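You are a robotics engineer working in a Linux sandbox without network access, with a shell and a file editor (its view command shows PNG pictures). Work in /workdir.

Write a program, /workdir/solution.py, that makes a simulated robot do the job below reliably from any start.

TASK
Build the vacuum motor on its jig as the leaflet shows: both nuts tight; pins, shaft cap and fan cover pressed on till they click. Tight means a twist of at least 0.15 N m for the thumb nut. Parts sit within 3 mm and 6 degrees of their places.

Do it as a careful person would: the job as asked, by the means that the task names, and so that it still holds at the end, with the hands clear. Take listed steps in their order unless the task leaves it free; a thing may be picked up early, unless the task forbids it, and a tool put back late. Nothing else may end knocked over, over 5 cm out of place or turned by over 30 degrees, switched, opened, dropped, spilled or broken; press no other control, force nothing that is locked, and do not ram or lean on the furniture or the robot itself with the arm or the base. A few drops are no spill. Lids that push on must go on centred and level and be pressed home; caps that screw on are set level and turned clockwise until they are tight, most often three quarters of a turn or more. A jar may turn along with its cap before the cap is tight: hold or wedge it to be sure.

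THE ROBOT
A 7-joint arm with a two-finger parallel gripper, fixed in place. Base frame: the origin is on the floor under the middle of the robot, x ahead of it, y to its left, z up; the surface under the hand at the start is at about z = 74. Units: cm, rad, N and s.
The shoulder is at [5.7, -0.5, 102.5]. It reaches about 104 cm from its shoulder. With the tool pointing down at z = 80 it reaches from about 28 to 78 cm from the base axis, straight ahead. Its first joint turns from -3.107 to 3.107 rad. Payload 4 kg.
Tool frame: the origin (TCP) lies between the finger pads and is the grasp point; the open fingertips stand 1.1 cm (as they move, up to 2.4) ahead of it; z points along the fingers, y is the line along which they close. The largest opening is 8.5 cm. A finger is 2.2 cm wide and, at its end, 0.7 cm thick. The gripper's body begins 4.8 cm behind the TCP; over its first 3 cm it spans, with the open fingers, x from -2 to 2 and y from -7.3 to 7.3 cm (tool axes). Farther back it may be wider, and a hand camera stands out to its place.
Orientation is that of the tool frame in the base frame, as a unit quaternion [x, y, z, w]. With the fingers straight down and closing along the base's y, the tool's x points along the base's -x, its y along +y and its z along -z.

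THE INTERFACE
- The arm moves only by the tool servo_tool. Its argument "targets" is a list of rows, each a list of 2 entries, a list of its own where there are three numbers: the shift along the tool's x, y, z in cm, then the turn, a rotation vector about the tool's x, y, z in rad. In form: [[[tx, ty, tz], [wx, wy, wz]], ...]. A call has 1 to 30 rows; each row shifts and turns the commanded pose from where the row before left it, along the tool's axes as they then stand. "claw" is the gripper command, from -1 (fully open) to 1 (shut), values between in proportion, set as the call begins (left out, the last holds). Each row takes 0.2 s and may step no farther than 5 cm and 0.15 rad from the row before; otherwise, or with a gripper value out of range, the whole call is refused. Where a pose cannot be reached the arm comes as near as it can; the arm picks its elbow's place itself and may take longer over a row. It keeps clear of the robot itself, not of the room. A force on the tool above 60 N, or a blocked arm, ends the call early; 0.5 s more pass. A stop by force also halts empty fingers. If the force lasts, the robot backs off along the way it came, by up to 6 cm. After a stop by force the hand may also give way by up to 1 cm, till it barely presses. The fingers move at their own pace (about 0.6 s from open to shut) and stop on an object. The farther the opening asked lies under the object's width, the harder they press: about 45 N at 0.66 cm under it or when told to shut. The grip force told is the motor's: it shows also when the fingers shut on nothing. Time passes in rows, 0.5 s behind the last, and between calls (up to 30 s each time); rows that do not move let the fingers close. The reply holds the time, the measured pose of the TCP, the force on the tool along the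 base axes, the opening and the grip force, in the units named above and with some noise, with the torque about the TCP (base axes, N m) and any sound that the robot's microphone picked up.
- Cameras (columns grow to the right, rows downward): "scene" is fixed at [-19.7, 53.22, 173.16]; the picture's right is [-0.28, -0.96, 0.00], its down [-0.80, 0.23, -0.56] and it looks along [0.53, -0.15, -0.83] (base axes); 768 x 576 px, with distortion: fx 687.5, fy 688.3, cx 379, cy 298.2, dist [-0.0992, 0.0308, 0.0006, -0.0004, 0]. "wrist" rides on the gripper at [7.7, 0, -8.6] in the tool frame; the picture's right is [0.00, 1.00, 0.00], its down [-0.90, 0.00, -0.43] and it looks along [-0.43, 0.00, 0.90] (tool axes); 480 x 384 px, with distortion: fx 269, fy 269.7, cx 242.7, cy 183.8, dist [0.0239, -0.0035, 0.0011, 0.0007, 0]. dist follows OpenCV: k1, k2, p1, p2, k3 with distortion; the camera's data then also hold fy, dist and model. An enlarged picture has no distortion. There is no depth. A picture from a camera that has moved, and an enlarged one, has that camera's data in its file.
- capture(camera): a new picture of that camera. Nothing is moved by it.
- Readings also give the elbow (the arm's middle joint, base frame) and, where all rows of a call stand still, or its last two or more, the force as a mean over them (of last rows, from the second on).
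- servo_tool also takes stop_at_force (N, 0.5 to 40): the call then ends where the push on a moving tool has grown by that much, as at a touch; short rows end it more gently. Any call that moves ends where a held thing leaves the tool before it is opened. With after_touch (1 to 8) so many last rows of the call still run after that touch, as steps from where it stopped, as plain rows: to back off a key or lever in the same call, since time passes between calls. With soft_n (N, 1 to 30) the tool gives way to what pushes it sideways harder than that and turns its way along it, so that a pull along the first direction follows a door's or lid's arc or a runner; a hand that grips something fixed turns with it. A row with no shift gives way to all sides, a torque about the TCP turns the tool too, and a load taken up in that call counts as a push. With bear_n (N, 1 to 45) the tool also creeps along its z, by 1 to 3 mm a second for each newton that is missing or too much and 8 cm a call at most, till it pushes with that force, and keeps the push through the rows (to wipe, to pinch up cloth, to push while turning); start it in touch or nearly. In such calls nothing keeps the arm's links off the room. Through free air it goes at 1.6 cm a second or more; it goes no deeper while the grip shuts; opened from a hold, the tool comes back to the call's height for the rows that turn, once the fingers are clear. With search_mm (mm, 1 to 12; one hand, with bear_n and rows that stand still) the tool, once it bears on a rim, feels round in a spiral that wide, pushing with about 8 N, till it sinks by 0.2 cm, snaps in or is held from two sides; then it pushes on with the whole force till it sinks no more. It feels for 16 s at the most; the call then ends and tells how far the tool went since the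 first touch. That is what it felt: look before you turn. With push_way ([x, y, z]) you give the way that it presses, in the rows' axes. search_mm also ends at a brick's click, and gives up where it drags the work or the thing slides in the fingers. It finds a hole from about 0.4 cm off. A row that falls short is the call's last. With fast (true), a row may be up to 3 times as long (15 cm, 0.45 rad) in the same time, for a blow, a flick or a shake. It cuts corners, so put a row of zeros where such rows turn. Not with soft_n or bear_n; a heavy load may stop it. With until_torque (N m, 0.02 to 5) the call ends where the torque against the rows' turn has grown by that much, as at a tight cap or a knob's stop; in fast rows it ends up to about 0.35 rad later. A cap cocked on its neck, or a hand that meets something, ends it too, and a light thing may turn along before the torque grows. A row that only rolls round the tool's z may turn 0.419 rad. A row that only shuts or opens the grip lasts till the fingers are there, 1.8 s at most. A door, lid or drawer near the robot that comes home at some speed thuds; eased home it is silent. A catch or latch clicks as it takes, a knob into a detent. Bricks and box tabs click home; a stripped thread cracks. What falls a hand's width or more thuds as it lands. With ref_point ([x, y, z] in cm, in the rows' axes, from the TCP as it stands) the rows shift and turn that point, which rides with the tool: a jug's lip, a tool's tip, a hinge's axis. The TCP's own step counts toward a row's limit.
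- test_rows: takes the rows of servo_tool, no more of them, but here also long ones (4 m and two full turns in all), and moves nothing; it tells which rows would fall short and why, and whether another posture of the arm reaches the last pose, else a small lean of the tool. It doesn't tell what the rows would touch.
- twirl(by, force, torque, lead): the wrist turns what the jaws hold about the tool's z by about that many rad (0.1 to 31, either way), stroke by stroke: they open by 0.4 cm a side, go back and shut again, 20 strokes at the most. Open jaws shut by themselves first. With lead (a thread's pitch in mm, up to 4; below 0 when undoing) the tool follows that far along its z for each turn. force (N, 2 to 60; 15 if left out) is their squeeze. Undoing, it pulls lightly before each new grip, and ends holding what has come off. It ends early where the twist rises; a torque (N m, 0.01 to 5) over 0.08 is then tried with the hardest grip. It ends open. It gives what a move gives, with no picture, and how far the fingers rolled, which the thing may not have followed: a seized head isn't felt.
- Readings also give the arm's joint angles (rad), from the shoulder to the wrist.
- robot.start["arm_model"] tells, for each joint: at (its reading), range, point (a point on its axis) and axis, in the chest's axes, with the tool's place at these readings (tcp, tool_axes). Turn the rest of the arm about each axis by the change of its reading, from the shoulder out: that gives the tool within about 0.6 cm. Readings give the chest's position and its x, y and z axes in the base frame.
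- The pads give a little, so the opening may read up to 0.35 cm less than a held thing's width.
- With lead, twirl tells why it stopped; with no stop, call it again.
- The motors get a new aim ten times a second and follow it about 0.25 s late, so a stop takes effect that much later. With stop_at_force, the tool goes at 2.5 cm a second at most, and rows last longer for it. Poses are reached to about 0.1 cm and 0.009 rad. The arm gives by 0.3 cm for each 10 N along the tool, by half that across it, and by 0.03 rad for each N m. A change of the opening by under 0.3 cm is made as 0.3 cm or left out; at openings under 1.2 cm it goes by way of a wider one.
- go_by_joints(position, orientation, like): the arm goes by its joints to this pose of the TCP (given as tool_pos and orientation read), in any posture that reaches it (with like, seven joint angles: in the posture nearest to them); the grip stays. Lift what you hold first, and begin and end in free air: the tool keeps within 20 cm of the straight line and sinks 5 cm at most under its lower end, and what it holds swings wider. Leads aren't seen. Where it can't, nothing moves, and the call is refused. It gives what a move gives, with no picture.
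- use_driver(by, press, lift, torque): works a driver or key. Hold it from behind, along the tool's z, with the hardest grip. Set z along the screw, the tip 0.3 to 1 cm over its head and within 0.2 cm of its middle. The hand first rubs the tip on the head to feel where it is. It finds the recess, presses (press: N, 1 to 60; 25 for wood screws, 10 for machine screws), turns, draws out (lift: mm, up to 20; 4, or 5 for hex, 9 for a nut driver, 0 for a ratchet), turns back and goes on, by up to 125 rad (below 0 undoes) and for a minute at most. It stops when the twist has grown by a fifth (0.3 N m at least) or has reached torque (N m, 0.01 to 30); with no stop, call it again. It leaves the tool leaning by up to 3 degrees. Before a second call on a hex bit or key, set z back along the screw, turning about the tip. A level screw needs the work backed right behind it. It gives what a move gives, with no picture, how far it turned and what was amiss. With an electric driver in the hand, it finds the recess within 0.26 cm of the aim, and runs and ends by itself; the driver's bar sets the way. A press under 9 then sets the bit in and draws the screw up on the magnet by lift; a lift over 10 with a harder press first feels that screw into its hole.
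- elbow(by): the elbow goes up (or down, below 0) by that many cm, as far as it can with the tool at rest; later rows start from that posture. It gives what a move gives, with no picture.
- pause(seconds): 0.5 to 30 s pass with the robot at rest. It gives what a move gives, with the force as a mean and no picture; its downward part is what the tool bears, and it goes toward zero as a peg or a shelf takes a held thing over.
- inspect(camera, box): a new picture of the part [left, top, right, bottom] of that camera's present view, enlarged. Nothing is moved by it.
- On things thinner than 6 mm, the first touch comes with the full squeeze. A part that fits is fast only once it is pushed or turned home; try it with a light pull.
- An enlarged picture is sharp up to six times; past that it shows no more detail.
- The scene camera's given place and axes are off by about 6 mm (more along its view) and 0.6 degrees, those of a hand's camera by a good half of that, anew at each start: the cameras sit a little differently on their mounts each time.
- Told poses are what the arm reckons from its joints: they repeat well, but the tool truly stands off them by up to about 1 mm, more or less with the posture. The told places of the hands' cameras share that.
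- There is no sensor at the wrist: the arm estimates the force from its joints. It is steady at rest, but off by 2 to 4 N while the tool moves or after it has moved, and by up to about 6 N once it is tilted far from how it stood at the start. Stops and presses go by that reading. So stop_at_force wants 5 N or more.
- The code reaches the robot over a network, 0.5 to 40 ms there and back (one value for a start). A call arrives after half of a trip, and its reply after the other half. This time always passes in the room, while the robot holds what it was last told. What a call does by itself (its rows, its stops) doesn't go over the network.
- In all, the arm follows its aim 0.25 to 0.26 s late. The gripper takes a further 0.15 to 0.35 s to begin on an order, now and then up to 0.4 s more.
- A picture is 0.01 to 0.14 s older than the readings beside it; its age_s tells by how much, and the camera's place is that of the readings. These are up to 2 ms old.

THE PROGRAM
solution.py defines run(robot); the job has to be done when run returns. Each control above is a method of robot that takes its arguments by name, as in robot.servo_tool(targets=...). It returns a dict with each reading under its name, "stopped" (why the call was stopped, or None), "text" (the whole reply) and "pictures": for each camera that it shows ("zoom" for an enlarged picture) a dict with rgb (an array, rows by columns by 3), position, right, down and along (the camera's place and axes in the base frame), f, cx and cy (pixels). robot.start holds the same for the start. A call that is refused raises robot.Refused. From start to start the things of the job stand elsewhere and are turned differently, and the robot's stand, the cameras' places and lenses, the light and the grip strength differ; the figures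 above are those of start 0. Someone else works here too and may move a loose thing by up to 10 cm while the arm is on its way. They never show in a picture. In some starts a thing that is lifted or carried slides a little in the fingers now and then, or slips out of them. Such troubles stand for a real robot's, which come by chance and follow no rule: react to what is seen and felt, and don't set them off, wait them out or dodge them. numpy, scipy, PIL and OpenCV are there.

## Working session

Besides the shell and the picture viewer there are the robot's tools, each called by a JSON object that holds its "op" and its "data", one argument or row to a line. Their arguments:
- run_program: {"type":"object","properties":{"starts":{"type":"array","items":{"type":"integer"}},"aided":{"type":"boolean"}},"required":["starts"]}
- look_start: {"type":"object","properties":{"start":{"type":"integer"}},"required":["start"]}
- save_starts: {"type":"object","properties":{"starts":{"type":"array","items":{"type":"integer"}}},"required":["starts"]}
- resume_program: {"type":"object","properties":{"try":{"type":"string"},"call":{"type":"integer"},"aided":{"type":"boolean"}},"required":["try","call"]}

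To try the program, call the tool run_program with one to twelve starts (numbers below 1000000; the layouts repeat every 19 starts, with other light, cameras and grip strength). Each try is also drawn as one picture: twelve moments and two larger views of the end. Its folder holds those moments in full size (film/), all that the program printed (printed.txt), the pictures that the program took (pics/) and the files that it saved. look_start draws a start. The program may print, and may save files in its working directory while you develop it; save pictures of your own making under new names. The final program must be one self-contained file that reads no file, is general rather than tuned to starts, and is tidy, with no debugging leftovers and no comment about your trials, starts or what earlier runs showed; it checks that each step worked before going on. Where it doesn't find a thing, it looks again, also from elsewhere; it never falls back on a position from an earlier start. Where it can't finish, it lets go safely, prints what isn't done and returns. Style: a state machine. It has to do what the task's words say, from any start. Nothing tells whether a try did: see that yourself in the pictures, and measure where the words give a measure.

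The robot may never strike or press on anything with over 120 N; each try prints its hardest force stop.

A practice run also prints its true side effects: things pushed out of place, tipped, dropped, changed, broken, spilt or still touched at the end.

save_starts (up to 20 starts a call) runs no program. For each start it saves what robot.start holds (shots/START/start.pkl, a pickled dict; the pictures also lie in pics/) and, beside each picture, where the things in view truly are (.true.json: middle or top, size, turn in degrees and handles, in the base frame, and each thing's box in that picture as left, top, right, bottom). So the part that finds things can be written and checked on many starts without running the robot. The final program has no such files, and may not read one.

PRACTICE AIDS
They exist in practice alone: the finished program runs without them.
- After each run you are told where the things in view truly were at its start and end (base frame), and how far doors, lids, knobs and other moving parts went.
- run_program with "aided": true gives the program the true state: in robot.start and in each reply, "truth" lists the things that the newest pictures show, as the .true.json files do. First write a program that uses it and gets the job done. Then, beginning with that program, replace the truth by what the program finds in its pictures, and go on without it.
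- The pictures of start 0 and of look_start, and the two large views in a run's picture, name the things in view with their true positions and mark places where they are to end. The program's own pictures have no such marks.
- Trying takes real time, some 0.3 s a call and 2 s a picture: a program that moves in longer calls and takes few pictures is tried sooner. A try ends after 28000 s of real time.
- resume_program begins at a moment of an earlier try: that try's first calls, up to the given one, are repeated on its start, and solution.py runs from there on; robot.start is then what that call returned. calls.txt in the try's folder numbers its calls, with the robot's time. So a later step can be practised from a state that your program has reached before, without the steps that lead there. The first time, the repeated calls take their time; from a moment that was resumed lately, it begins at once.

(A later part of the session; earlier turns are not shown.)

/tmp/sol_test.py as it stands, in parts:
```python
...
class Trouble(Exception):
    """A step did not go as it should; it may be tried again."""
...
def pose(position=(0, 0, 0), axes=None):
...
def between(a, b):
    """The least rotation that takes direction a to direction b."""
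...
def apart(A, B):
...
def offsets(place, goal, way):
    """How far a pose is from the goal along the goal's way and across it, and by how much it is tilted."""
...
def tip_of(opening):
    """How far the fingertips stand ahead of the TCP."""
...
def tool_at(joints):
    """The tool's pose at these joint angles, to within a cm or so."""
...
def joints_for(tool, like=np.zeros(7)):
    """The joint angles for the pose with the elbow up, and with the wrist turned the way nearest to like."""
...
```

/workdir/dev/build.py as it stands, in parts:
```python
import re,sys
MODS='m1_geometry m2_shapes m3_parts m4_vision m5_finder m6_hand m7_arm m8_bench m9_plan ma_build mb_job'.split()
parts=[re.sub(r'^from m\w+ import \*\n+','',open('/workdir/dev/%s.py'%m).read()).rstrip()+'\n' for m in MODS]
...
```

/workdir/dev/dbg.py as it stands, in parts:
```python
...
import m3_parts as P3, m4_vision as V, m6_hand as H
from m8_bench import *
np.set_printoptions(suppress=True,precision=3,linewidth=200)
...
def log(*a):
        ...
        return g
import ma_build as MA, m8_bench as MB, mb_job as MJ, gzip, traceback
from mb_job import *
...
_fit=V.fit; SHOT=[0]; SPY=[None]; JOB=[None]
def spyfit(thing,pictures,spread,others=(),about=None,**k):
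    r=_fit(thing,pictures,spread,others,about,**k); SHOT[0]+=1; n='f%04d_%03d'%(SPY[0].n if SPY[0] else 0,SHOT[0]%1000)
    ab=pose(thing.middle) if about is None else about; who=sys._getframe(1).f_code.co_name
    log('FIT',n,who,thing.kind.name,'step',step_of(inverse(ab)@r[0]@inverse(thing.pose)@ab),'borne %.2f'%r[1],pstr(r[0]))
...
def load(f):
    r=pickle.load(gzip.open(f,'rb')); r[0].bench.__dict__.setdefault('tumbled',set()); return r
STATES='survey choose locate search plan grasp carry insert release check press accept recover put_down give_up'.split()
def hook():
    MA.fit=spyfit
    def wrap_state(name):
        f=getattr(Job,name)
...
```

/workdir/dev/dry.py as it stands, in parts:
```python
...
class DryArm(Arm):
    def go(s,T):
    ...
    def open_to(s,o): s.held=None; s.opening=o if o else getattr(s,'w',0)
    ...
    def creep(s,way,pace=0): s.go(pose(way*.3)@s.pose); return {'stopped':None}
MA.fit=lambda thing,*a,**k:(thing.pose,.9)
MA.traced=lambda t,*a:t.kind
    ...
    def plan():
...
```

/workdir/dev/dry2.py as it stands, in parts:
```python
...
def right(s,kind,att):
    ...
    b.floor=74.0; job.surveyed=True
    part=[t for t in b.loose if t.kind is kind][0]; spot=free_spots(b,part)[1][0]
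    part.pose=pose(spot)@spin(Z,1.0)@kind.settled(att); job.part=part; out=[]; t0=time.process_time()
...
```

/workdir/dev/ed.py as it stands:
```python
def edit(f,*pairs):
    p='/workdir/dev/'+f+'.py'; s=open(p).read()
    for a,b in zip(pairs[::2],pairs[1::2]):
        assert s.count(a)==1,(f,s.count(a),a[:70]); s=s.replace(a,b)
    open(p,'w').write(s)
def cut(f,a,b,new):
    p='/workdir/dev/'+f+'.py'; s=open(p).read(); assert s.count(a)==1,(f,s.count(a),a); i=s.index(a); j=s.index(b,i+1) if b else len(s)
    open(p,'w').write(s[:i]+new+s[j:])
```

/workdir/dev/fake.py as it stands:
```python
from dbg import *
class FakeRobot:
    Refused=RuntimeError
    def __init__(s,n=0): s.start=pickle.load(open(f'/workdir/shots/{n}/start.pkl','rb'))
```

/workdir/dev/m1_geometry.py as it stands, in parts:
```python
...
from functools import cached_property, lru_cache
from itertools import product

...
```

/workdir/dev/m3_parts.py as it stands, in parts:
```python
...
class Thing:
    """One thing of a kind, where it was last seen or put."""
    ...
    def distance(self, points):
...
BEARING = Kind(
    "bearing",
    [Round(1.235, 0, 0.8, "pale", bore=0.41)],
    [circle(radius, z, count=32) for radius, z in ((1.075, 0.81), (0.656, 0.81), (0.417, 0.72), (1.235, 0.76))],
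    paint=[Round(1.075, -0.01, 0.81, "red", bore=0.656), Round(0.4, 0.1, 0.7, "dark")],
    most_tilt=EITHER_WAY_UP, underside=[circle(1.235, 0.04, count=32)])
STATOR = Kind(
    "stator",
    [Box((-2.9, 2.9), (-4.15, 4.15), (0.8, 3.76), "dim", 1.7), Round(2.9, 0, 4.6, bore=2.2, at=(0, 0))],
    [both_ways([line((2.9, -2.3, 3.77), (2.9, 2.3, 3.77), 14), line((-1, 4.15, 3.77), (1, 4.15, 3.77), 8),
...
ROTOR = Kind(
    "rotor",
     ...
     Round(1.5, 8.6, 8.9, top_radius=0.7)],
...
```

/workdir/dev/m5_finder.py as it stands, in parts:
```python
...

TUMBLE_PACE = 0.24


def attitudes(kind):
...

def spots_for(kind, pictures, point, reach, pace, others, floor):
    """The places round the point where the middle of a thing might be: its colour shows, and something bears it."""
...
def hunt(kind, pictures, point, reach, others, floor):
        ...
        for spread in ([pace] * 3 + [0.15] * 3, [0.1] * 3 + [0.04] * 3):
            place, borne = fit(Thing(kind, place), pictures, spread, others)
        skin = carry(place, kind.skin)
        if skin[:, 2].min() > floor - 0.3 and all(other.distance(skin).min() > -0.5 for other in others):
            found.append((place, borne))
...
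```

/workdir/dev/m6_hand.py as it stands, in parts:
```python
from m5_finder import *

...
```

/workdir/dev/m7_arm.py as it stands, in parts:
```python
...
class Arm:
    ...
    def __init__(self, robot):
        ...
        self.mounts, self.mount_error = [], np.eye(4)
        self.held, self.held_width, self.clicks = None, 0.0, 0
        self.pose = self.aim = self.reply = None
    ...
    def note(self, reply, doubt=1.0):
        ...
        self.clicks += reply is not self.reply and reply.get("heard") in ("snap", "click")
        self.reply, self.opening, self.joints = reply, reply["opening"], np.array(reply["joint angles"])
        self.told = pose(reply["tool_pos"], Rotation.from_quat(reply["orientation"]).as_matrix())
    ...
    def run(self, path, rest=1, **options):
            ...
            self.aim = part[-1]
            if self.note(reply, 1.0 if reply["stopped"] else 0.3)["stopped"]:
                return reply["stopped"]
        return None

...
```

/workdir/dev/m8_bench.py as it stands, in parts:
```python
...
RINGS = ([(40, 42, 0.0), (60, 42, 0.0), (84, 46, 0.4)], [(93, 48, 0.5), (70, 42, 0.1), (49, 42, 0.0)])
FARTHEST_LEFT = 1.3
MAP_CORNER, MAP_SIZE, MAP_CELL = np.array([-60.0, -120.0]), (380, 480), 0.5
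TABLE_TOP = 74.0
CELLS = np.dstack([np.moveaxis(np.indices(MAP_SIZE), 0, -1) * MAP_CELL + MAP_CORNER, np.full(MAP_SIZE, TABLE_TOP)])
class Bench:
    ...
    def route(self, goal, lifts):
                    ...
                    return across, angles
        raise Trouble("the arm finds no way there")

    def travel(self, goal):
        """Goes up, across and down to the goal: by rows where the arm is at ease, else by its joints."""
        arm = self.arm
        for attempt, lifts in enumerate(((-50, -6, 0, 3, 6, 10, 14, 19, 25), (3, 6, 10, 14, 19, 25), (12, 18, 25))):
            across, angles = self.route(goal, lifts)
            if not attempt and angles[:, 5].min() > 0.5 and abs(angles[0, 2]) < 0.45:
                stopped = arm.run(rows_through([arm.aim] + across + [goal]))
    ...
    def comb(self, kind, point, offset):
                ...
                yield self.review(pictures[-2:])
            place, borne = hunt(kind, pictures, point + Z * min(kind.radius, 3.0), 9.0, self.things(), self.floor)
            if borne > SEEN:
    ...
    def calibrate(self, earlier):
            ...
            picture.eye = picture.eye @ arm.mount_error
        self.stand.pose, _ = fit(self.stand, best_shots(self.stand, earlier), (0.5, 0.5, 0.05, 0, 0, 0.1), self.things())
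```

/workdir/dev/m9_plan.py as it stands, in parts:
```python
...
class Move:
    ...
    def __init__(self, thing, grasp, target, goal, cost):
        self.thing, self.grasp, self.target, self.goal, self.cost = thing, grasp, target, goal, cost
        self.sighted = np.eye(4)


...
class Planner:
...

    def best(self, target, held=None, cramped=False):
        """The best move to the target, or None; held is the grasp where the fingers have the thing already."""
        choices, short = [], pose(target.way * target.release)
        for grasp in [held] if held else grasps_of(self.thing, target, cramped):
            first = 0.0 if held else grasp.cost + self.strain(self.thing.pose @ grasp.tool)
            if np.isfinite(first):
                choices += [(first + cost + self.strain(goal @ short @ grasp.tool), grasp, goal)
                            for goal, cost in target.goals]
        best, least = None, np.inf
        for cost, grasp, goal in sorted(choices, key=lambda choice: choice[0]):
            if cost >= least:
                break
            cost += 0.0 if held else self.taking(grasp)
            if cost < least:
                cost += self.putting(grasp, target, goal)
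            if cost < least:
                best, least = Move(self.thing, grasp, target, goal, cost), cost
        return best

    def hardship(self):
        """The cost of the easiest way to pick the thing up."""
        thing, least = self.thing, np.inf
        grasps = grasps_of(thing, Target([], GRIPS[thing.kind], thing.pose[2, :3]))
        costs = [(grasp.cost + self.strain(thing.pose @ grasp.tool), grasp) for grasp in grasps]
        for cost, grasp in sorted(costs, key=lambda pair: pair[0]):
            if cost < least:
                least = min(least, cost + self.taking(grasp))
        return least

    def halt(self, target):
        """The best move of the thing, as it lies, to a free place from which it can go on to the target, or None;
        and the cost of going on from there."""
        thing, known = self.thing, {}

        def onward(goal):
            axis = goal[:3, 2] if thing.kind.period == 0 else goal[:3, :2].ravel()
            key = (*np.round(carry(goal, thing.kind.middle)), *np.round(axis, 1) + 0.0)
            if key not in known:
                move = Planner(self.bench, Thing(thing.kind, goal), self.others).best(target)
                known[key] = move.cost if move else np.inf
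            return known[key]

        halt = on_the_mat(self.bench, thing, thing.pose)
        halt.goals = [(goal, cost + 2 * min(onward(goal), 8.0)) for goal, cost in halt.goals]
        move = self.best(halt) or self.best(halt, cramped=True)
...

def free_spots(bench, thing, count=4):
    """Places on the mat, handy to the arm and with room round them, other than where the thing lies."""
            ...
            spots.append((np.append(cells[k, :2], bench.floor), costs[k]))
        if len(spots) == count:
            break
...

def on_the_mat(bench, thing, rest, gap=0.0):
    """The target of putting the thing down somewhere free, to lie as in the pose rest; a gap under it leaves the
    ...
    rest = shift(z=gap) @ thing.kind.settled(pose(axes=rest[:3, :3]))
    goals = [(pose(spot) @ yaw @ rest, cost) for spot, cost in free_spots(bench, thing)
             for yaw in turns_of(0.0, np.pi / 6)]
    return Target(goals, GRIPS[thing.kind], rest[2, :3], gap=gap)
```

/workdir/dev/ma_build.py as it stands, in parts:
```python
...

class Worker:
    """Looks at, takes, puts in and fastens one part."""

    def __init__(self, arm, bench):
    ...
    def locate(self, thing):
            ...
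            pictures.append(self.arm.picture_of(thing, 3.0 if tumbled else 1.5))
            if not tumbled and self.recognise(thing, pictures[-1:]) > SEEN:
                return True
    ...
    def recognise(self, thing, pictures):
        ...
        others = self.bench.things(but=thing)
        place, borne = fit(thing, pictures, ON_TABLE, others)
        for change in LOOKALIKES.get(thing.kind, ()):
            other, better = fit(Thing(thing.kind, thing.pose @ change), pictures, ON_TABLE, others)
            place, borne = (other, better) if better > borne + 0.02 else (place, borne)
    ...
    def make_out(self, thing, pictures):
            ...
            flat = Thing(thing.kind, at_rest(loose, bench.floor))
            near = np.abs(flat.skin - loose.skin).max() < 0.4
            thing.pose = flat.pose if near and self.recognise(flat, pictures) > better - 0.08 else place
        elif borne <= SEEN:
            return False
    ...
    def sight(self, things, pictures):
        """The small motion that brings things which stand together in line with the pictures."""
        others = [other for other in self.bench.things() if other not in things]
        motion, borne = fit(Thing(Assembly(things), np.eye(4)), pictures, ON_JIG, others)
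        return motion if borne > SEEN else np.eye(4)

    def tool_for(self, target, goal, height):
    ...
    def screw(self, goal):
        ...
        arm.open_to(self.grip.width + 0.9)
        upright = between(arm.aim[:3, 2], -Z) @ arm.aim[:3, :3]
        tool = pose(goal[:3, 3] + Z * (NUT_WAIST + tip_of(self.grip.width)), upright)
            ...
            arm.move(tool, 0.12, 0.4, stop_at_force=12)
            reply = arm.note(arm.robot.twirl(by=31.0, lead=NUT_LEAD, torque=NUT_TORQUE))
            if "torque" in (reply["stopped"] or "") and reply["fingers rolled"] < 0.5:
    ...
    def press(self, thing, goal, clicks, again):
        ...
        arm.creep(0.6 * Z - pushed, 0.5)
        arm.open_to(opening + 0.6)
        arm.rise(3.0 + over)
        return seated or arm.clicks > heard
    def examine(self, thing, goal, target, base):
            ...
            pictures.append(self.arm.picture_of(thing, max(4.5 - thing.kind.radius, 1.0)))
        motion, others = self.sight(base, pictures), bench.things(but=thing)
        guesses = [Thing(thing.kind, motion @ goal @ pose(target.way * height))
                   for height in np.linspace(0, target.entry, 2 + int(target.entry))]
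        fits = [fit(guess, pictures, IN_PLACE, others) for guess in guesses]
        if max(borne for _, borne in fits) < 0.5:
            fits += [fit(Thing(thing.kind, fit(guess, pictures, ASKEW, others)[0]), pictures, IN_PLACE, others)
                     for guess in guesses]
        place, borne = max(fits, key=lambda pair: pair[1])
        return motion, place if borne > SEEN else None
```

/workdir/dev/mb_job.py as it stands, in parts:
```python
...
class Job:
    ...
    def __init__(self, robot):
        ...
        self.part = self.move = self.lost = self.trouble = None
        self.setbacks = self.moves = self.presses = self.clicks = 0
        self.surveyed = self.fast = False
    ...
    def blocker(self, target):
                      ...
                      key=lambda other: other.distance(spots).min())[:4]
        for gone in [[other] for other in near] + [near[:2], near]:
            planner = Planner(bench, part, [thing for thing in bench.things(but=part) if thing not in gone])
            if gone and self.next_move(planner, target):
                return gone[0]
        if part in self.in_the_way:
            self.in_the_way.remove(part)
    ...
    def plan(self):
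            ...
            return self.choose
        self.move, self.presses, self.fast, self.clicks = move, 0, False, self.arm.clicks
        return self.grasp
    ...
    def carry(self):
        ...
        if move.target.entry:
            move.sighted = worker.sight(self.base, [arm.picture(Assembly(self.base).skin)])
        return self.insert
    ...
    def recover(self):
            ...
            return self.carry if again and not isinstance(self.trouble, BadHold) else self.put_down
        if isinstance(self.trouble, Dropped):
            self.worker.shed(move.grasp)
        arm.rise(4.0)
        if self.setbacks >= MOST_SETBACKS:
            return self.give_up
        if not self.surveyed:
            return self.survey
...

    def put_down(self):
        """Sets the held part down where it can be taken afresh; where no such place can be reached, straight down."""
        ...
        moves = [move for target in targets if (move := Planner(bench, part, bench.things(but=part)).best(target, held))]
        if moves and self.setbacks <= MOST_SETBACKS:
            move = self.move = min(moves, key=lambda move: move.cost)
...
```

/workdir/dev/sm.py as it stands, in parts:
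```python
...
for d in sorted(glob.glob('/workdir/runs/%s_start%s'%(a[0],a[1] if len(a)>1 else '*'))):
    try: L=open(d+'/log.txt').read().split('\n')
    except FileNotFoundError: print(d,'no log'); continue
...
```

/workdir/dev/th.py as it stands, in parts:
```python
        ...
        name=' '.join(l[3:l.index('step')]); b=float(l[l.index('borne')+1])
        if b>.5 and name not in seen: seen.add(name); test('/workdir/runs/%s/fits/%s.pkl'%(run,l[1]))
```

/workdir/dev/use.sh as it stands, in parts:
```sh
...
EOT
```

```bash
cd /workdir/dev; cat > _e.py <<'EOF'
from ed import *
# screwing: keep the wrist's roll
cut('ma_build','''        upright = between(arm.aim[:3, 2], -Z)''','''            reply = arm.note(arm.robot.twirl''','''        point = goal[:3, 3] + Z * (NUT_WAIST + tip_of(self.grip.width))

        def set_tips(above):
            tool = pose(point + Z * above, between(arm.aim[:3, 2], -Z) @ arm.aim[:3, :3])
            arm.move(tool, 0.12 + above, 0.4, stop_at_force=12)
            return apart(arm.pose, tool) < 0.5 and not arm.fell_short

        set_tips(1.0)
        for _ in range(7):
            if not set_tips(0.0):
                break
''')
edit('m7_arm','''        self.reply, self.opening, self.joints = reply''','''        self.fell_short = "out of reach" in reply.get("text", "")
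        self.reply, self.opening, self.joints = reply''',
'self.held, self.held_width, self.clicks = None, 0.0, 0','self.held, self.held_width, self.clicks, self.fell_short = None, 0.0, 0, False',
'''            if self.note(reply, 1.0 if reply["stopped"] else 0.3)["stopped"]:
                return reply["stopped"]
''','''            if self.note(reply, 1.0 if reply["stopped"] else 0.3)["stopped"] or self.fell_short:
                return reply["stopped"] or "out of reach"
''')
# pressing
edit('ma_build','''        arm.open_to(opening + 0.6)
''','''        if thing.kind is not BEARING:
            arm.open_to(opening + 0.6)
''')
# made out
edit('ma_build','''            near = np.abs(flat.skin - loose.skin).max() < 0.4
            thing.pose = flat.pose if near and self.recognise(flat, pictures) > better - 0.08 else place
''','''            near = np.abs(flat.skin - loose.skin).max() < 0.35
            thing.pose = flat.pose if near and self.recognise(flat, pictures) > SEEN else place
''')
edit('m5_finder','''all(other.distance(skin).min() > -0.5 for other in others):''','''all(np.mean(other.distance(skin) < -0.3) < 0.3 for other in others):''')
edit('m5_finder','''def spots_for(''','''def tinted(thing, pictures, others):
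    """The share of the thing's visible edges that have its colour beside them."""
    shares = [[0.0]]
    for picture in pictures:
        layer = cv2.dilate(tint_of(thing.kind, picture), np.ones((1 + int(0.5 * picture.scale(thing.middle)),) * 2))
        points = carry(thing.pose, shown_edges(thing, picture, others)[:, :3])
        shares.append(picture.read(layer, picture.project(points)) > 0.4)
    return np.concatenate(shares).mean()


def spots_for(''')
# stand on the floor
edit('m8_bench','''        self.stand.pose, _ = fit(self.stand, best_shots(self.stand, earlier), (0.5, 0.5, 0.05, 0, 0, 0.1), self.things())''',
'''        self.stand.pose[2, 3] = self.floor
        self.stand.pose, _ = fit(self.stand, best_shots(self.stand, earlier), (0.5, 0.5, 0, 0, 0, 0.1), self.things())''')
# detour
edit('m8_bench','''        raise Trouble("the arm finds no way there")

    def travel(self, goal):
        """Goes up, across and down to the goal: by rows where the arm is at ease, else by its joints."""
        arm = self.arm
        for attempt, lifts in enumerate(((-50, -6, 0, 3, 6, 10, 14, 19, 25), (3, 6, 10, 14, 19, 25), (12, 18, 25))):
            across, angles = self.route(goal, lifts)
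''','''        return None, None

    def travel(self, goal, detours=2):
        """Goes up, across and down to the goal: by rows where the arm is at ease, else by its joints. Where there is
        no such way, it goes by an easy posture near the robot, first on its own side, then on the goal's."""
        arm = self.arm
        for attempt, lifts in enumerate(((-50, -6, 0, 3, 6, 10, 14, 19, 25), (3, 6, 10, 14, 19, 25), (12, 18, 25))):
            across, angles = self.route(goal, lifts)
            if across is None and detours:
                bearing, *_, roll = arm.joints if detours > 1 else joints_for(goal)
                self.travel(tool_at([bearing, *EASY_POSTURE, np.clip(roll, -2.0, 2.0)]), 0)
                return self.travel(goal, detours - 1)
            if across is None:
                raise Trouble("the arm finds no way there")
''','FARTHEST_LEFT = 1.3\n','FARTHEST_LEFT = 1.3\nEASY_POSTURE = (0.25, 0.0, 1.6, 0.0, 1.25)\n')
# planner
cut('m9_plan','    def best(self, target, held=None','    def halt(self, target):','''    def best(self, target, held=None, cramped=False):
        """The best move to the target, or None; held is the grasp where the fingers have the thing already.

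        The costs are added up stage by stage, always for the choice that is cheapest so far."""
        least = min((cost for _, cost in target.goals), default=np.inf)
        short, queue, tickets = pose(target.way * target.release), [], count()

        def offer(cost, stage, grasp, goal=None):
            if np.isfinite(cost):
                heappush(queue, (cost, next(tickets), stage, grasp, goal))

        if held:
            offer(least, "goals", held)
        for grasp in () if held else grasps_of(self.thing, target, cramped):
            offer(least + grasp.cost + self.strain(self.thing.pose @ grasp.tool), "taking", grasp)
        while queue:
            cost, _, stage, grasp, goal = heappop(queue)
            if stage == "taking":
                offer(cost + self.taking(grasp), "goals", grasp)
            elif stage == "goals":
                for goal, more in target.goals:
                    offer(cost - least + more + self.strain(goal @ short @ grasp.tool), "putting", grasp, goal)
            elif stage == "putting":
                offer(cost + self.putting(grasp, target, goal), "done", grasp, goal)
            else:
                return Move(self.thing, grasp, target, goal, cost)
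        return None

    def hardship(self, cramped=False):
        """The cost of the easiest way to pick the thing up."""
        thing, least = self.thing, np.inf
        grasps = grasps_of(thing, Target([], GRIPS[thing.kind], thing.pose[2, :3]), cramped)
        costs = [(grasp.cost + self.strain(thing.pose @ grasp.tool), grasp) for grasp in grasps]
        for cost, grasp in sorted(costs, key=lambda pair: pair[0]):
            if cost < least:
                least = min(least, cost + self.taking(grasp))
        return least

    def stuck(self):
        return np.isinf(self.hardship()) and np.isinf(self.hardship(cramped=True))

''')
edit('m9_plan','''    def halt(self, target):
        """The best move of the thing, as it lies, to a free place from which it can go on to the target, or None;
        and the cost of going on from there."""
        thing, known = self.thing, {}
''','''    def halt(self, target, spots=4):
        """The best move of the thing, as it lies, to a free place from which it can go on to the target, or None;
        and the cost of going on from there."""
        thing, known = self.thing, {}
        if self.stuck():
            return None, np.inf
''','''        halt = on_the_mat(self.bench, thing, thing.pose)
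''','''        rest = at_rest(thing, self.bench.floor)
        settles = rest[2, :3] @ thing.pose[2, :3] > 0.8 or thing.kind in (ROTOR, PIN)
        halt = on_the_mat(self.bench, thing, rest if settles else thing.pose, spots=spots)
''','def free_spots(bench, thing, count=4):','def free_spots(bench, thing, most):','if len(spots) == count:','if len(spots) == most:',
'def on_the_mat(bench, thing, rest, gap=0.0):','def on_the_mat(bench, thing, rest, gap=0.0, spots=4):','in free_spots(bench, thing)\n','in free_spots(bench, thing, spots)\n',
'        self.sighted = np.eye(4)\n','        self.origin, self.sighted = thing.pose, np.eye(4)\n')
edit('m1_geometry','from itertools import product','from heapq import heappop, heappush\nfrom itertools import count, product')
edit('mb_job','''        for gone in [[other] for other in near] + [near[:2], near]:
            planner = Planner(bench, part, [thing for thing in bench.things(but=part) if thing not in gone])
            if gone and self.next_move(planner, target):
                return gone[0]
''','''        stuck = Planner(bench, part, bench.things(but=part)).stuck()
        for gone in [[other] for other in near] + [near[:2], near] if near else ():
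            planner = Planner(bench, part, [thing for thing in bench.things(but=part) if thing not in gone])
            if not planner.stuck() and (stuck or planner.best(target) or np.isfinite(planner.halt(target, spots=1)[1])):
                return gone[0]
''')
# after a slip
cut('mb_job','''        if isinstance(self.trouble, Dropped):
            self.bench.ghosts.clear()''','''    def put_down(self):''','''        return self.retrace if isinstance(self.trouble, Dropped) else self.choose

    def retrace(self):
        """Looks for a part that has slipped out: at its goal or where it came from if it was over either."""
        part, move = self.part, self.move
        self.bench.ghosts.clear()
        if move.target.entry and offsets(part.pose, move.goal, move.target.way)[1] < 2.5:
            return self.check
        if np.linalg.norm((part.pose - move.origin)[:2, 3]) > 2.5:
            return self.lose(part)
        part.pose = move.origin
        self.bench.tumbled.add(part)
        return self.locate

''')
edit('mb_job','''        if moves and self.setbacks <= MOST_SETBACKS:''','''        self.set_downs += 1
        if moves and self.set_downs < 3:''','''        self.move, self.presses, self.fast, self.clicks = move, 0, False, self.arm.clicks''','''        self.move, self.presses, self.set_downs, self.fast, self.clicks = move, 0, 0, False, self.arm.clicks''',
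'self.setbacks = self.moves = self.presses = self.clicks = 0','self.setbacks = self.moves = self.presses = self.set_downs = self.clicks = 0')
edit('dbg','accept recover put_down','accept recover retrace put_down')
EOF
./py _e.py; grep -n "\bcount\b" m*_*.py | grep -v "^m9\|^m1" | cut -c1-110 | head -20; sed -i 's/free_spots(b,part)/free_spots(b,part,4)/' dry2.py
cat > _t.py <<'EOF'
import dbg,glob,collections
from dbg import *
R=collections.defaultdict(list)
for d in sorted(glob.glob('../runs/03[789]_start*')):
    best={}
    for l in open(d+'/log.txt'):
        l=l.split()
        if l and l[0]=='FIT' and l[2] in('examine','recognise','locate'):
            b=float(l[l.index('borne')+1]); k=(l[1][:5],l[2][0]=='e')
            if b>.35 and b>best.get(k,(0,))[0]: best[k]=(b,l[1])
    for (c,e),(b,n) in best.items():
        th,ps,sp,ot,ab,r=pickle.load(open(d+'/fits/%s.pkl'%n,'rb'))
        if th.kind in (BEARING,PIN,NUT,SPACER,CAP,SEAL,HOLDER,ROTOR,STATOR): R[th.kind.name,e].append((round(float(tinted(Thing(th.kind,r[0]),ps,[o for o in ot if o is not th])),2),d[-10:].replace('start','')+n[:5]))
for k,v in sorted(R.items()): v.sort(); print(k,len(v),v[:3],'med',v[len(v)//2][0])
EOF
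./py _t.py
```

```text
m2_shapes.py:61:def circle(radius, z, at=(0.0, 0.0), count=None, arc=(0.0, 2 * np.pi)):
m2_shapes.py:63:    count = count or int(np.clip(radius * 16, 20, 64))
m2_shapes.py:64:    a = arc[0] + np.arange(count) / count * (arc[1] - arc[0])
m2_shapes.py:66:    return np.column_stack([at[0] + radius * c, at[1] + radius * s, np.full(count, z), -s, c, 
m2_shapes.py:69:def line(start, end, count=None):
m2_shapes.py:71:    count = count or int(np.clip(np.linalg.norm(end - start) * 4, 5, 24))
m2_shapes.py:72:    along = ((np.arange(count) + 0.5) / count)[:, None]
m2_shapes.py:73:    return np.hstack([start + along * (end - start), np.tile(unit(end - start), (count, 1))])
m3_parts.py:16:    it is looked for after a fall. underside: more edges, which count once it has toppled.
m3_parts.py:125:    [circle(radius, z, count=32) for radius, z in ((1.075, 0.81), (0.656, 0.81), (0.417, 0.72)
m3_parts.py:127:    most_tilt=EITHER_WAY_UP, underside=[circle(1.235, 0.04, count=32)])
m3_parts.py:134:                circle(0.286, 3.73, ROD), circle(2.15, 3.73, count=10, arc=(-0.4, 0.4))])],
m3_parts.py:147:    [circle(0.36, 0, count=14), circle(1.19, 1.42), circle(1.19, 3.33), circle(1.98, 4.55), ci
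m3_parts.py:148:     circle(0.6, 9.55, count=14), circle(0.36, 13.83, count=14)],
m3_parts.py:163:    [circle(0.585, 1.5), circle(0.585, 2.52), circle(0.52, 2.59), circle(0.08, 0, count=8)],
m3_parts.py:178:    [circle(1.072, 1.64, count=32), circle(0.273, 1.64), circle(0.613, 0)],
m3_parts.py:180:    underside=[circle(1.072, 0.8, count=32), circle(0.273, 0)])
m3_parts.py:185:    [circle(0.85, 0.94, count=32), circle(0.425, 0.93), circle(0.85, 0.05)],
m3_parts.py:191:    [circle(5.49, 1.01), circle(1.533, 2.11, count=40), circle(1.78, 2.11), circle(0.42, 0.22)
m3_parts.py:197:    [circle(1.194, 0.16, count=32), circle(0.428, 0.86), circle(0.73, 0.86)],
('bearing', False) 40 [(0.35, '39_37f0573'), (0.99, '37_27f0121'), (0.99, '37_27f0136')] med 0.99
('bearing', True) 51 [(0.0, '39_37f0553'), (0.18, '39_37f0567'), (0.92, '37_28f0131')] med 1.0
('brush holder', False) 32 [(0.72, '37_27f0265'), (0.72, '37_27f0288'), (0.72, '37_28f0278')] med 0.73
('brush holder', True) 24 [(0.32, '37_30f0306'), (0.4, '37_27f0286'), (0.4, '37_28f0344')] med 0.42
('inlet seal', False) 11 [(0.99, '37_29f0946'), (0.99, '37_30f0766'), (0.99, '38_32f0830')] med 0.99
('inlet seal', True) 19 [(0.93, '37_29f0970'), (0.99, '38_35f0806'), (1.0, '37_29f0991')] med 1.0
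('lock pin', False) 46 [(0.74, '37_28f0057'), (0.74, '37_28f0412'), (0.74, '37_28f0460')] med 0.99
('lock pin', True) 69 [(0.99, '37_27f0336'), (0.99, '37_27f0359'), (0.99, '37_27f0377')] med 0.99
('rotor', False) 22 [(0.33, '39_37f0206'), (0.34, '39_37f0193'), (0.39, '39_42f0182')] med 0.43
('rotor', True) 25 [(0.5, '37_28f0254'), (0.52, '39_59f0184'), (0.53, '39_42f0206')] med 0.62
('shaft cap', False) 23 [(0.98, '37_29f0846'), (0.98, '37_30f0687'), (0.98, '39_55f0749')] med 0.99
('shaft cap', True) 18 [(0.99, '37_29f0868'), (0.99, '37_29f0888'), (0.99, '37_30f0708')] med 0.99
('spacer', False) 11 [(0.98, '38_32f0656'), (0.98, '38_35f0584'), (0.98, '39_37f0058')] med 0.99
('spacer', True) 9 [(0.98, '38_32f0676'), (0.99, '37_29f0728'), (0.99, '37_30f0623')] med 0.99
('stator', False) 22 [(0.0, '39_44f0508'), (0.03, '38_35f0133'), (0.04, '37_28f0161')] med 0.08
('stator', True) 13 [(0.09, '39_59f0157'), (0.1, '37_28f0182'), (0.1, '38_32f0201')] med 0.11
('thumb nut', False) 27 [(0.98, '37_29f0597'), (0.98, '37_29f0631'), (0.98, '37_29f0653')] med 0.98
('thumb nut', True) 24 [(0.92, '38_35f0551'), (0.95, '38_32f0651'), (0.95, '38_33f0554')] med 0.99
```

```bash
cd /workdir/dev; cat > _e.py <<'EOF'
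from ed import *
cut('m5_finder','def tinted(thing','def spots_for(','''def coloured_fit(thing, pictures, spread, others):
    """As fit; but where a vivid thing's colour doesn't show beside its edges, they are those of something else."""
    place, borne = fit(thing, pictures, spread, others)
    shares = [[0.0]]
    for picture in pictures if thing.kind in VIVID else ():
        layer = cv2.dilate(tint_of(thing.kind, picture), np.ones((1 + int(0.5 * picture.scale(thing.middle)),) * 2))
        points = carry(place, shown_edges(Thing(thing.kind, place), picture, others)[:, :3])
        shares.append(picture.read(layer, picture.project(points)) > 0.4)
    return place, borne if thing.kind not in VIVID or np.concatenate(shares).mean() > 0.55 else 0.0


''')
edit('m5_finder','TUMBLE_PACE = 0.24\n','TUMBLE_PACE = 0.24\nVIVID = (BEARING, PIN, NUT, SPACER, CAP, SEAL)\n','place, borne = fit(Thing(kind, place), pictures, spread, others)','place, borne = coloured_fit(Thing(kind, place), pictures, spread, others)')
edit('ma_build','''        place, borne = fit(thing, pictures, ON_TABLE, others)
        for change''','''        place, borne = coloured_fit(thing, pictures, ON_TABLE, others)
        for change''','other, better = fit(Thing(thing.kind, thing.pose @ change)','other, better = coloured_fit(Thing(thing.kind, thing.pose @ change)',
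'''        fits = [fit(guess, pictures, IN_PLACE, others) for guess in guesses]
''','''        fits = [coloured_fit(guess, pictures, IN_PLACE, others) for guess in guesses]
''','''            fits += [fit(Thing(thing.kind, fit(guess''','''            fits += [coloured_fit(Thing(thing.kind, fit(guess''',
'''        place, borne = max(fits, key=lambda pair: pair[1])
        return motion''','''        place, borne = max(fits, key=lambda pair: pair[1] * (offsets(pair[0], motion @ goal, target.way)[0] > -0.5))
        return motion''')
edit('m1_geometry','import count, product','import count as counter, product')
edit('m9_plan','[], count()','[], counter()')
edit('m8_bench','point + Z * min(kind.radius, 3.0), 9.0','point + Z * 6, 9.0')
edit('dbg','''    MA.fit=spyfit
''','''    MA.fit=spyfit; MA.coloured_fit=lambda *a:spyfit(*a,f=coloured_fit)
''','''def spyfit(thing,pictures,spread,others=(),about=None,**k):
    r=_fit(thing,pictures,spread,others,about,**k);''','''def spyfit(thing,pictures,spread,others=(),about=None,f=None):
    r=f(thing,pictures,spread,others) if f else _fit(thing,pictures,spread,others,about);''','who=sys._getframe(1).f_code.co_name','who=sys._getframe(2 if f else 1).f_code.co_name')
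edit('dry','MA.fit=lambda','MA.fit=MA.coloured_fit=lambda')
EOF
./py _e.py; cat > _t.py <<'EOF'
from dry import *
job,n,name=load('../runs/039_start42/states/0922_carry.pkl'); arm,b,w,m=job.arm,job.bench,job.worker,job.move
arm.__class__=DryArm; arm.rows=arm.swings=0; arm.bad=[]; go=DryArm.go
DryArm.go=lambda s,T:(print(T[:3,3].round(0),joints_for(T).round(1)),go(s,T))[1]
b.travel(w.hover(m.target,m.goal)); DryArm.go=go
job,n,name=load('../runs/039_start37/states/0573_plan.pkl'); t=time.process_time()
try: job.plan()
except Trouble as e: print(e)
print(time.process_time()-t)
EOF
./py _t.py; (./py dry.py 3 > /tmp/d3.txt 2>&1 &) ; ./py dry.py 13; sleep 5; cat /tmp/d3.txt
```

```text
[103.  24. 110.] [ 0.2  1.2  0.   0.5 -0.1  0.2  0.1]
[ 83.  20. 108.] [ 0.2  0.7  0.   0.9 -0.   0.8 -0. ]
[ 47.  10. 110.] [ 0.2  0.2  0.   1.4  0.   1.4 -0.1]
[ 47.  10. 104.] [ 0.2  0.2  0.   1.6  0.   1.3 -0.1]
[25. 59. 82.] [ 0.8  1.2  0.   1.4 -1.4  1.4  2.6]
there is no way to move the bearing
72.05492595400001
13 cpu 174 bad [] missing [] way ['collar', 'lock pin'] | lock pin->mat c7.0 g0.11 w1.2/2.2 t0/0 cpu71 | collar->mat c2.5 g0.51 w1.5/2.5 t0/0 cpu2 | bearing->work c2.5 g0.39 w2.5/3.5 t45/45 cpu17 | The motor is built.
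3 cpu 163 bad [] missing [] way ['inlet seal', 'bearing', 'lock pin'] | lock pin->mat c8.2 g0.96 w1.2/2.2 t15/15 cpu53 | bearing->mat c1.6 g0.30 w2.5/3.5 t0/0 cpu1 | inlet seal->mat c4.3 g0.38 w0.9/1.9 t30/30 cpu1 | bearing->work c2.5 g0.39 w2.5/3.5 t45/45 cpu15 | fan cover->mat c4.5 g0.28 w4.3/5.3 t60/60 cpu1 | The motor is built.
```

```bash
cd /workdir; python - <<'EOF'
import glob
v=[]
for f in glob.glob('runs/03[789]_start*/log.txt'):
    st=''
    for l in open(f):
        if l.startswith('STATE'): st=l
        if l.startswith('FIT') and ' sight ' in l and 'STATE check' in st:
            w=l.split(); v.append((float(w[w.index('borne')+1]),f[5:16],st.split('[')[1].strip()[:30]))
v.sort(); print(len(v)); [print(x) for x in v[:10]]
EOF
```

```text
319
(0.02, '039_start44', 'lower bearing] bearing')
(0.04, '039_start44', 'lower bearing] bearing')
(0.1, '039_start44', 'lower bearing] bearing')
(0.21, '037_start30', 'fan bracket] fan bracket')
(0.22, '037_start27', 'fan bracket] fan bracket')
(0.23, '038_start33', 'impeller] impeller')
(0.24, '039_start37', 'fan bracket] fan bracket')
(0.25, '037_start30', 'impeller] impeller')
(0.26, '037_start29', 'fan bracket] fan bracket')
(0.27, '038_start34', 'impeller] impeller')
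```

```bash
cd /workdir/dev; cat > _e.py <<'EOF'
from ed import *
edit('ma_build','''        """The small motion that brings things which stand together in line with the pictures."""''','''        """The small motion that brings things which stand together in line with the pictures, and how well those bear
        it out."""''','''        return motion if borne > SEEN else np.eye(4)
''','''        return motion if borne > SEEN else np.eye(4), borne
''','''        motion, others = self.sight(base, pictures), bench.things(but=thing)
''','''        (motion, shown), others = self.sight(base, pictures), bench.things(but=thing)
''','''        return motion, place if borne > SEEN else None''','''        if borne <= SEEN and shown < 0.12:
            raise Ruined(f"neither the {thing.kind.name} shows nor what it was put on")
        return motion, place if borne > SEEN else None''','''

class Worker:''','''

class Ruined(Trouble):
    """The work is no longer on its jig."""


class Worker:''')
edit('mb_job','move.sighted = worker.sight(','move.sighted, _ = worker.sight(','''        if self.setbacks >= MOST_SETBACKS:
            return self.give_up
        if not self.surveyed''','''        if self.setbacks >= MOST_SETBACKS or isinstance(self.trouble, Ruined):
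            return self.give_up
        if not self.surveyed''')
EOF
./py _e.py; ./py dry.py 5 | cut -c1-300; ./use.sh "drops={56:(1,4,9,12,15),63:(2,5,8,14,17),64:(9,10,12,14,16)}"; grep -h CWD ../runs/039_start42/log.txt; rm -rf ../runs/03[1-6]_start*/fits
```

```text
5 cpu 65 bad [] missing ['rotor', 'brush holder', 'bearing', 'collar'] way ['thumb nut', 'lock pin'] | lock pin->mat c7.1 g0.11 w1.2/2.2 t0/0 cpu37 | thumb nut->mat c3.0 g0.00 w2.1/3.1 t15/15 cpu1 | bearing->work c2.5 g0.39 w2.5/3.5 t45/45 cpu15 | stator->mat c7.2 g3.40 w5.8/6.8 t14/14 cpu3 | SEARCH
CWD /workdir/runs/039_start42
```

{"op": "run_program", "data": {
  "starts": [56,63,64,46,47,50]
}}

```text
start 56: the program ran to its end; ended at 2018 s after 918 calls; force stops 0; side effects: none; picture: runs/040_start56/film.png
truly, at the start (base frame, cm): end frame middle [38.3, 32.1, 79.8], turned -145.0 degrees; wound stator middle [22.4, 53.4, 76.3], turned 147.0 degrees; wound rotor middle [48.6, 5.0, 76.0], turned 156.0 degrees; fan bracket middle [41.6, 61.0, 75.5], turned -43.0 degrees; shaft spacer middle [59.0, 34.3, 74.5], turned -43.0 degrees; fan impeller middle [48.8, 42.1, 75.0], turned -55.0 degrees; flanged collar middle [61.4, 9.9, 74.5], turned -14.0 degrees; inlet seal middle [83.5, 13.0, 74.5], turned 134.0 degrees; motor bearing middle [41.4, 20.7, 74.4], turned -101.0 degrees; brush holder middle [64.2, 31.8, 74.7], turned -116.0 degrees; motor bearing middle [43.9, 13.3, 74.4], turned -91.0 degrees; brush holder middle [62.2, -1.4, 74.7], turned -128.0 degrees; shaft cap middle [73.9, 24.1, 74.7], turned -125.0 degrees; fan cover middle [97.6, 8.3, 76.7], turned -116.0 degrees; lock pin middle [66.8, 26.7, 74.6], turned 177.0 degrees; lock pin middle [55.2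, 4.9, 74.6], turned -50.0 degrees
truly, at the end (base frame, cm): end frame middle [56.9, 24.4, 81.2], turned 135.0 degrees; wound stator middle [56.9, 24.4, 82.1], turned 134.0 degrees; wound rotor middle [56.9, 24.4, 82.9], turned 167.0 degrees; fan bracket middle [56.9, 24.4, 85.1], turned -45.0 degrees; fan impeller middle [56.9, 24.4, 88.8], turned -70.0 degrees; flanged collar middle [56.9, 24.4, 88.4], turned 3.0 degrees; inlet seal middle [56.9, 24.4, 90.3], turned 146.0 degrees; motor bearing middle [56.9, 24.4, 76.8], turned -113.0 degrees; brush holder middle [54.0, 27.4, 78.5], turned 135.0 degrees; shaft cap middle [56.9, 24.4, 89.9], turned 149.0 degrees; fan cover middle [56.9, 24.4, 88.2], turned -163.0 degrees; lock pin middle [53.6, 27.8, 79.4], turned -167.0 degrees; leaflet middle [76.3, 42.8, 87.3], turned -48.0 degrees

start 63: the program ran to its end; ended at 2032 s after 811 calls; force stops 0; side effects: none; picture: runs/040_start63/film.png
truly, at the start (base frame, cm): end frame middle [29.5, 28.7, 79.8], turned -82.0 degrees; wound stator middle [21.8, 43.7, 76.3], turned 46.0 degrees; wound rotor middle [78.1, -6.7, 76.0], turned 58.0 degrees; fan bracket middle [28.3, 59.2, 75.5], turned -54.0 degrees; shaft spacer middle [69.0, 14.1, 74.5], turned -78.0 degrees; fan impeller middle [40.5, 42.8, 75.0], turned -50.0 degrees; flanged collar middle [64.0, -1.7, 74.5], turned 62.0 degrees; inlet seal middle [56.7, 33.0, 74.5], turned 150.0 degrees; motor bearing middle [58.3, -5.6, 74.4], turned -5.0 degrees; brush holder middle [44.2, 17.8, 74.7], turned 125.0 degrees; motor bearing middle [37.5, 17.9, 74.4], turned 29.0 degrees; brush holder middle [67.3, 24.6, 74.7], turned 60.0 degrees; shaft cap middle [47.0, 4.0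, 74.7], turned -14.0 degrees; fan cover middle [89.0, 14.7, 76.7], turned -141.0 degrees; lock pin middle [78.7, -13.7, 74.6], turned 19.0 degrees; lock pin middle [71.3, -8.4, 74.6], turned -167.0 degrees
truly, at the end (base frame, cm): end frame middle [46.3, 27.9, 81.2], turned 135.0 degrees; wound stator middle [46.4, 28.0, 82.1], turned 134.0 degrees; wound rotor middle [46.3, 28.0, 82.9], turned -164.0 degrees; fan bracket middle [46.4, 27.9, 85.1], turned -46.0 degrees; fan impeller middle [46.4, 28.0, 88.8], turned -65.0 degrees; flanged collar middle [54.1, 21.1, 74.9], turned 53.0 degrees; inlet seal middle [56.7, 33.0, 74.5], turned 150.0 degrees; brush holder middle [49.3, 25.0, 78.5], turned -45.0 degrees; motor bearing middle [46.3, 27.9, 76.8], turned 59.0 degrees; brush holder middle [43.4, 30.9, 78.5], turned 135.0 degrees; shaft cap middle [47.0, 4.0, 74.7], turned -14.0 degrees; fan cover middle [89.0, 14.7, 76.7], turned -141.0 degrees; lock pin middle [43.0, 31.3, 79.4], turned -167.0 degrees; lock pin middle [49.6, 24.6, 79.4], turned -165.0 degrees; leaflet middle [61.0, 55.0, 87.3], turned -47.0 degrees

start 64: the program ran to its end; ended at 2319 s after 1025 calls; force stops 0; side effects: none; picture: runs/040_start64/film.png
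truly, at the start (base frame, cm): end frame middle [40.7, 26.3, 79.8], turned -47.0 degrees; wound stator middle [26.5, 36.6, 76.3], turned -81.0 degrees; wound rotor middle [56.8, 3.5, 76.0], turned -47.0 degrees; fan bracket middle [43.3, 57.0, 75.5], turned 91.0 degrees; shaft spacer middle [45.4, 15.6, 74.5], turned -107.0 degrees; fan impeller middle [54.5, 36.1, 75.0], turned 154.0 degrees; flanged collar middle [88.2, -10.7, 74.5], turned 7.0 degrees; inlet seal middle [60.7, 1.0, 74.5], turned 92.0 degrees; motor bearing middle [35.4, 19.2, 74.4], turned -27.0 degrees; brush holder middle [72.5, 28.5, 74.7], turned 49.0 degrees; motor bearing middle [77.5, -12.6, 74.4], turned 158.0 degrees; brush holder middle [46.7, 11.6, 74.7], turned -99.0 degrees; shaft cap middle [70.6, 21.1, 74.7], turned 142.0 degrees; fan cover middle [104.8, 12.7, 76.7], turned -119.0 degrees; lock pin middle [66.2, 33.2, 74.6], turned 177.0 degrees; lock pin middle [69.8, 13.1, 74.6], turned -156.0 degrees
truly, at the end (base frame, cm): end frame middle [60.5, 20.9, 81.2], turned -44.0 degrees; wound stator middle [60.5, 20.9, 82.1], turned -45.0 degrees; fan bracket middle [60.4, 20.9, 85.1], turned 135.0 degrees; fan impeller middle [60.5, 21.0, 88.8], turned 125.0 degrees; flanged collar middle [60.5, 21.0, 88.4], turned 20.0 degrees; inlet seal middle [60.5, 20.9, 90.3], turned 110.0 degrees; brush holder middle [63.5, 18.0, 78.5], turned -44.0 degrees; shaft cap middle [60.5, 21.0, 89.9], turned 137.0 degrees; fan cover middle [60.4, 20.9, 88.2], turned -89.0 degrees; lock pin middle [63.8, 17.6, 79.4], turned 45.0 degrees

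start 46: the program ran to its end; ended at 1882 s after 858 calls; force stops 0; side effects: none; picture: runs/040_start46/film.png
truly, at the start (base frame, cm): end frame middle [21.8, 35.1, 79.8], turned -52.0 degrees; wound stator middle [13.9, 49.5, 76.3], turned 121.0 degrees; wound rotor middle [57.4, 15.9, 76.0], turned -65.0 degrees; fan bracket middle [39.4, 61.6, 75.5], turned 46.0 degrees; shaft spacer middle [38.8, 30.4, 74.5], turned 107.0 degrees; fan impeller middle [52.0, 39.0, 75.0], turned -68.0 degrees; flanged collar middle [57.0, 28.1, 74.5], turned 137.0 degrees; inlet seal middle [71.7, 15.5, 74.5], turned 10.0 degrees; motor bearing middle [57.1, 1.5, 74.4], turned -22.0 degrees; brush holder middle [39.6, 44.5, 74.7], turned 43.0 degrees; motor bearing middle [62.5, -4.3, 74.4], turned 73.0 degrees; brush holder middle [51.4, 7.8, 74.7], turned -107.0 degrees; shaft cap middle [68.5, 24.3, 74.7], turned -144.0 degrees; fan cover middle [89.6, 5.5, 76.7], turned 162.0 degrees; lock pin middle [32.8, 24.7, 74.6], turned 73.0 degrees; lock pin middle [38.7, 10.8, 74.6], turned -162.0 degrees
truly, at the end (base frame, cm): end frame middle [49.9, 24.4, 81.2], turned 135.0 degrees; wound stator middle [49.9, 24.4, 82.1], turned 135.0 degrees; fan bracket middle [49.8, 24.3, 85.1], turned -45.0 degrees; fan impeller middle [49.9, 24.4, 88.7], turned -83.0 degrees; flanged collar middle [49.9, 24.3, 88.3], turned 140.0 degrees; inlet seal middle [49.8, 24.4, 90.3], turned 41.0 degrees; brush holder middle [52.8, 21.4, 78.5], turned -44.0 degrees; shaft cap middle [49.9, 24.4, 89.9], turned -107.0 degrees; fan cover middle [49.8, 24.3, 88.2], turned -168.0 degrees; lock pin middle [53.2, 21.1, 79.4], turned 54.0 degrees; leaflet middle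 [73.2, 46.7, 87.3], turned -40.0 degrees

start 47: the program ran to its end; ended at 1813 s after 798 calls; force stops 0; side effects: none; picture: runs/040_start47/film.png
truly, at the start (base frame, cm): end frame middle [26.5, 37.6, 79.8], turned -19.0 degrees; wound stator middle [14.3, 50.4, 76.3], turned 85.0 degrees; wound rotor middle [53.9, 17.3, 76.0], turned -137.0 degrees; fan bracket middle [28.0, 61.2, 75.5], turned -99.0 degrees; shaft spacer middle [61.7, 45.0, 74.5], turned -91.0 degrees; fan impeller middle [43.7, 48.0, 75.0], turned -179.0 degrees; flanged collar middle [82.7, 31.9, 74.5], turned -86.0 degrees; inlet seal middle [69.3, 23.0, 74.5], turned 65.0 degrees; motor bearing middle [35.8, 32.0, 74.4], turned 164.0 degrees; brush holder middle [56.6, 12.1, 74.7], turned -142.0 degrees; motor bearing middle [56.4, 2.3, 74.4], turned 109.0 degrees; brush holder middle [41.7, 25.2, 74.7], turned 3.0 degrees; shaft cap middle [43.1, 15.3, 74.7], turned 76.0 degrees; fan cover middle [89.0, 10.6, 76.7], turned 12.0 degrees; lock pin middle [50.3, 31.2, 76.0], turned -66.0 degrees; lock pin middle [61.1, 35.7, 74.6], turned 104.0 degrees
truly, at the end (base frame, cm): end frame middle [49.8, 31.5, 81.2], turned -46.0 degrees; wound stator middle [49.9, 31.5, 82.1], turned 134.0 degrees; wound rotor middle [49.8, 31.5, 82.9], turned 165.0 degrees; fan bracket middle [49.8, 31.5, 85.1], turned -46.0 degrees; fan impeller middle [49.8, 31.5, 88.7], turned 166.0 degrees; flanged collar middle [49.8, 31.5, 88.3], turned -89.0 degrees; inlet seal middle [49.8, 31.5, 90.3], turned 22.0 degrees; motor bearing middle [49.8, 31.5, 76.8], turned -46.0 degrees; brush holder middle [52.8, 28.5, 78.5], turned -46.0 degrees; brush holder middle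 [46.9, 34.5, 78.5], turned 134.0 degrees; shaft cap middle [49.8, 31.5, 89.9], turned -101.0 degrees; fan cover middle [49.8, 31.5, 88.2], turned 41.0 degrees; lock pin middle [53.1, 28.2, 79.4], turned -164.0 degrees; leaflet middle [67.1, 58.3, 87.3], turned -47.0 degrees

start 50: the program ran to its end; ended at 1975 s after 897 calls; force stops 0; side effects: none; picture: runs/040_start50/film.png
truly, at the start (base frame, cm): end frame middle [34.2, 30.3, 79.8], turned -177.0 degrees; wound stator middle [16.2, 39.5, 76.3], turned 40.0 degrees; wound rotor middle [75.1, 20.9, 76.0], turned 70.0 degrees; fan bracket middle [29.7, 61.7, 75.5], turned -154.0 degrees; shaft spacer middle [43.9, 23.7, 74.5], turned -111.0 degrees; fan impeller middle [47.0, 53.0, 75.0], turned -83.0 degrees; flanged collar middle [67.5, 2.8, 74.5], turned -86.0 degrees; inlet seal middle [66.4, 21.7, 74.5], turned 75.0 degrees; motor bearing middle [54.6, 2.7, 74.4], turned 59.0 degrees; brush holder middle [49.8, 13.5, 74.7], turned -21.0 degrees; motor bearing middle [68.8, -9.3, 74.4], turned 174.0 degrees; brush holder middle [58.4, 38.5, 74.7], turned -180.0 degrees; shaft cap middle [57.8, 14.2, 74.7], turned 25.0 degrees; fan cover middle [98.6, 17.2, 76.7], turned 29.0 degrees; lock pin middle [60.1, -5.9, 74.6], turned 88.0 degrees; lock pin middle [55.8, 27.7, 76.0], turned 176.0 degrees
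truly, at the end (base frame, cm): end frame middle [53.4, 28.0, 81.2], turned 135.0 degrees; wound stator middle [53.4, 28.0, 82.1], turned -45.0 degrees; fan bracket middle [53.4, 27.9, 85.1], turned 135.0 degrees; fan impeller middle [53.4, 28.0, 88.7], turned -97.0 degrees; flanged collar middle [53.4, 27.9, 88.3], turned -68.0 degrees; inlet seal middle [53.4, 28.0, 90.3], turned 95.0 degrees; motor bearing middle [53.4, 27.9, 76.8], turned -45.0 degrees; brush holder middle [50.4, 30.9, 78.5], turned 136.0 degrees; shaft cap middle [53.4, 27.9, 89.9], turned -93.0 degrees; fan cover middle [53.4, 27.9, 88.2], turned -30.0 degrees; lock pin middle [50.1, 31.3, 79.4], turned 30.0 degrees; leaflet middle [78.0, 49.0, 87.3], turned -45.0 degrees
```

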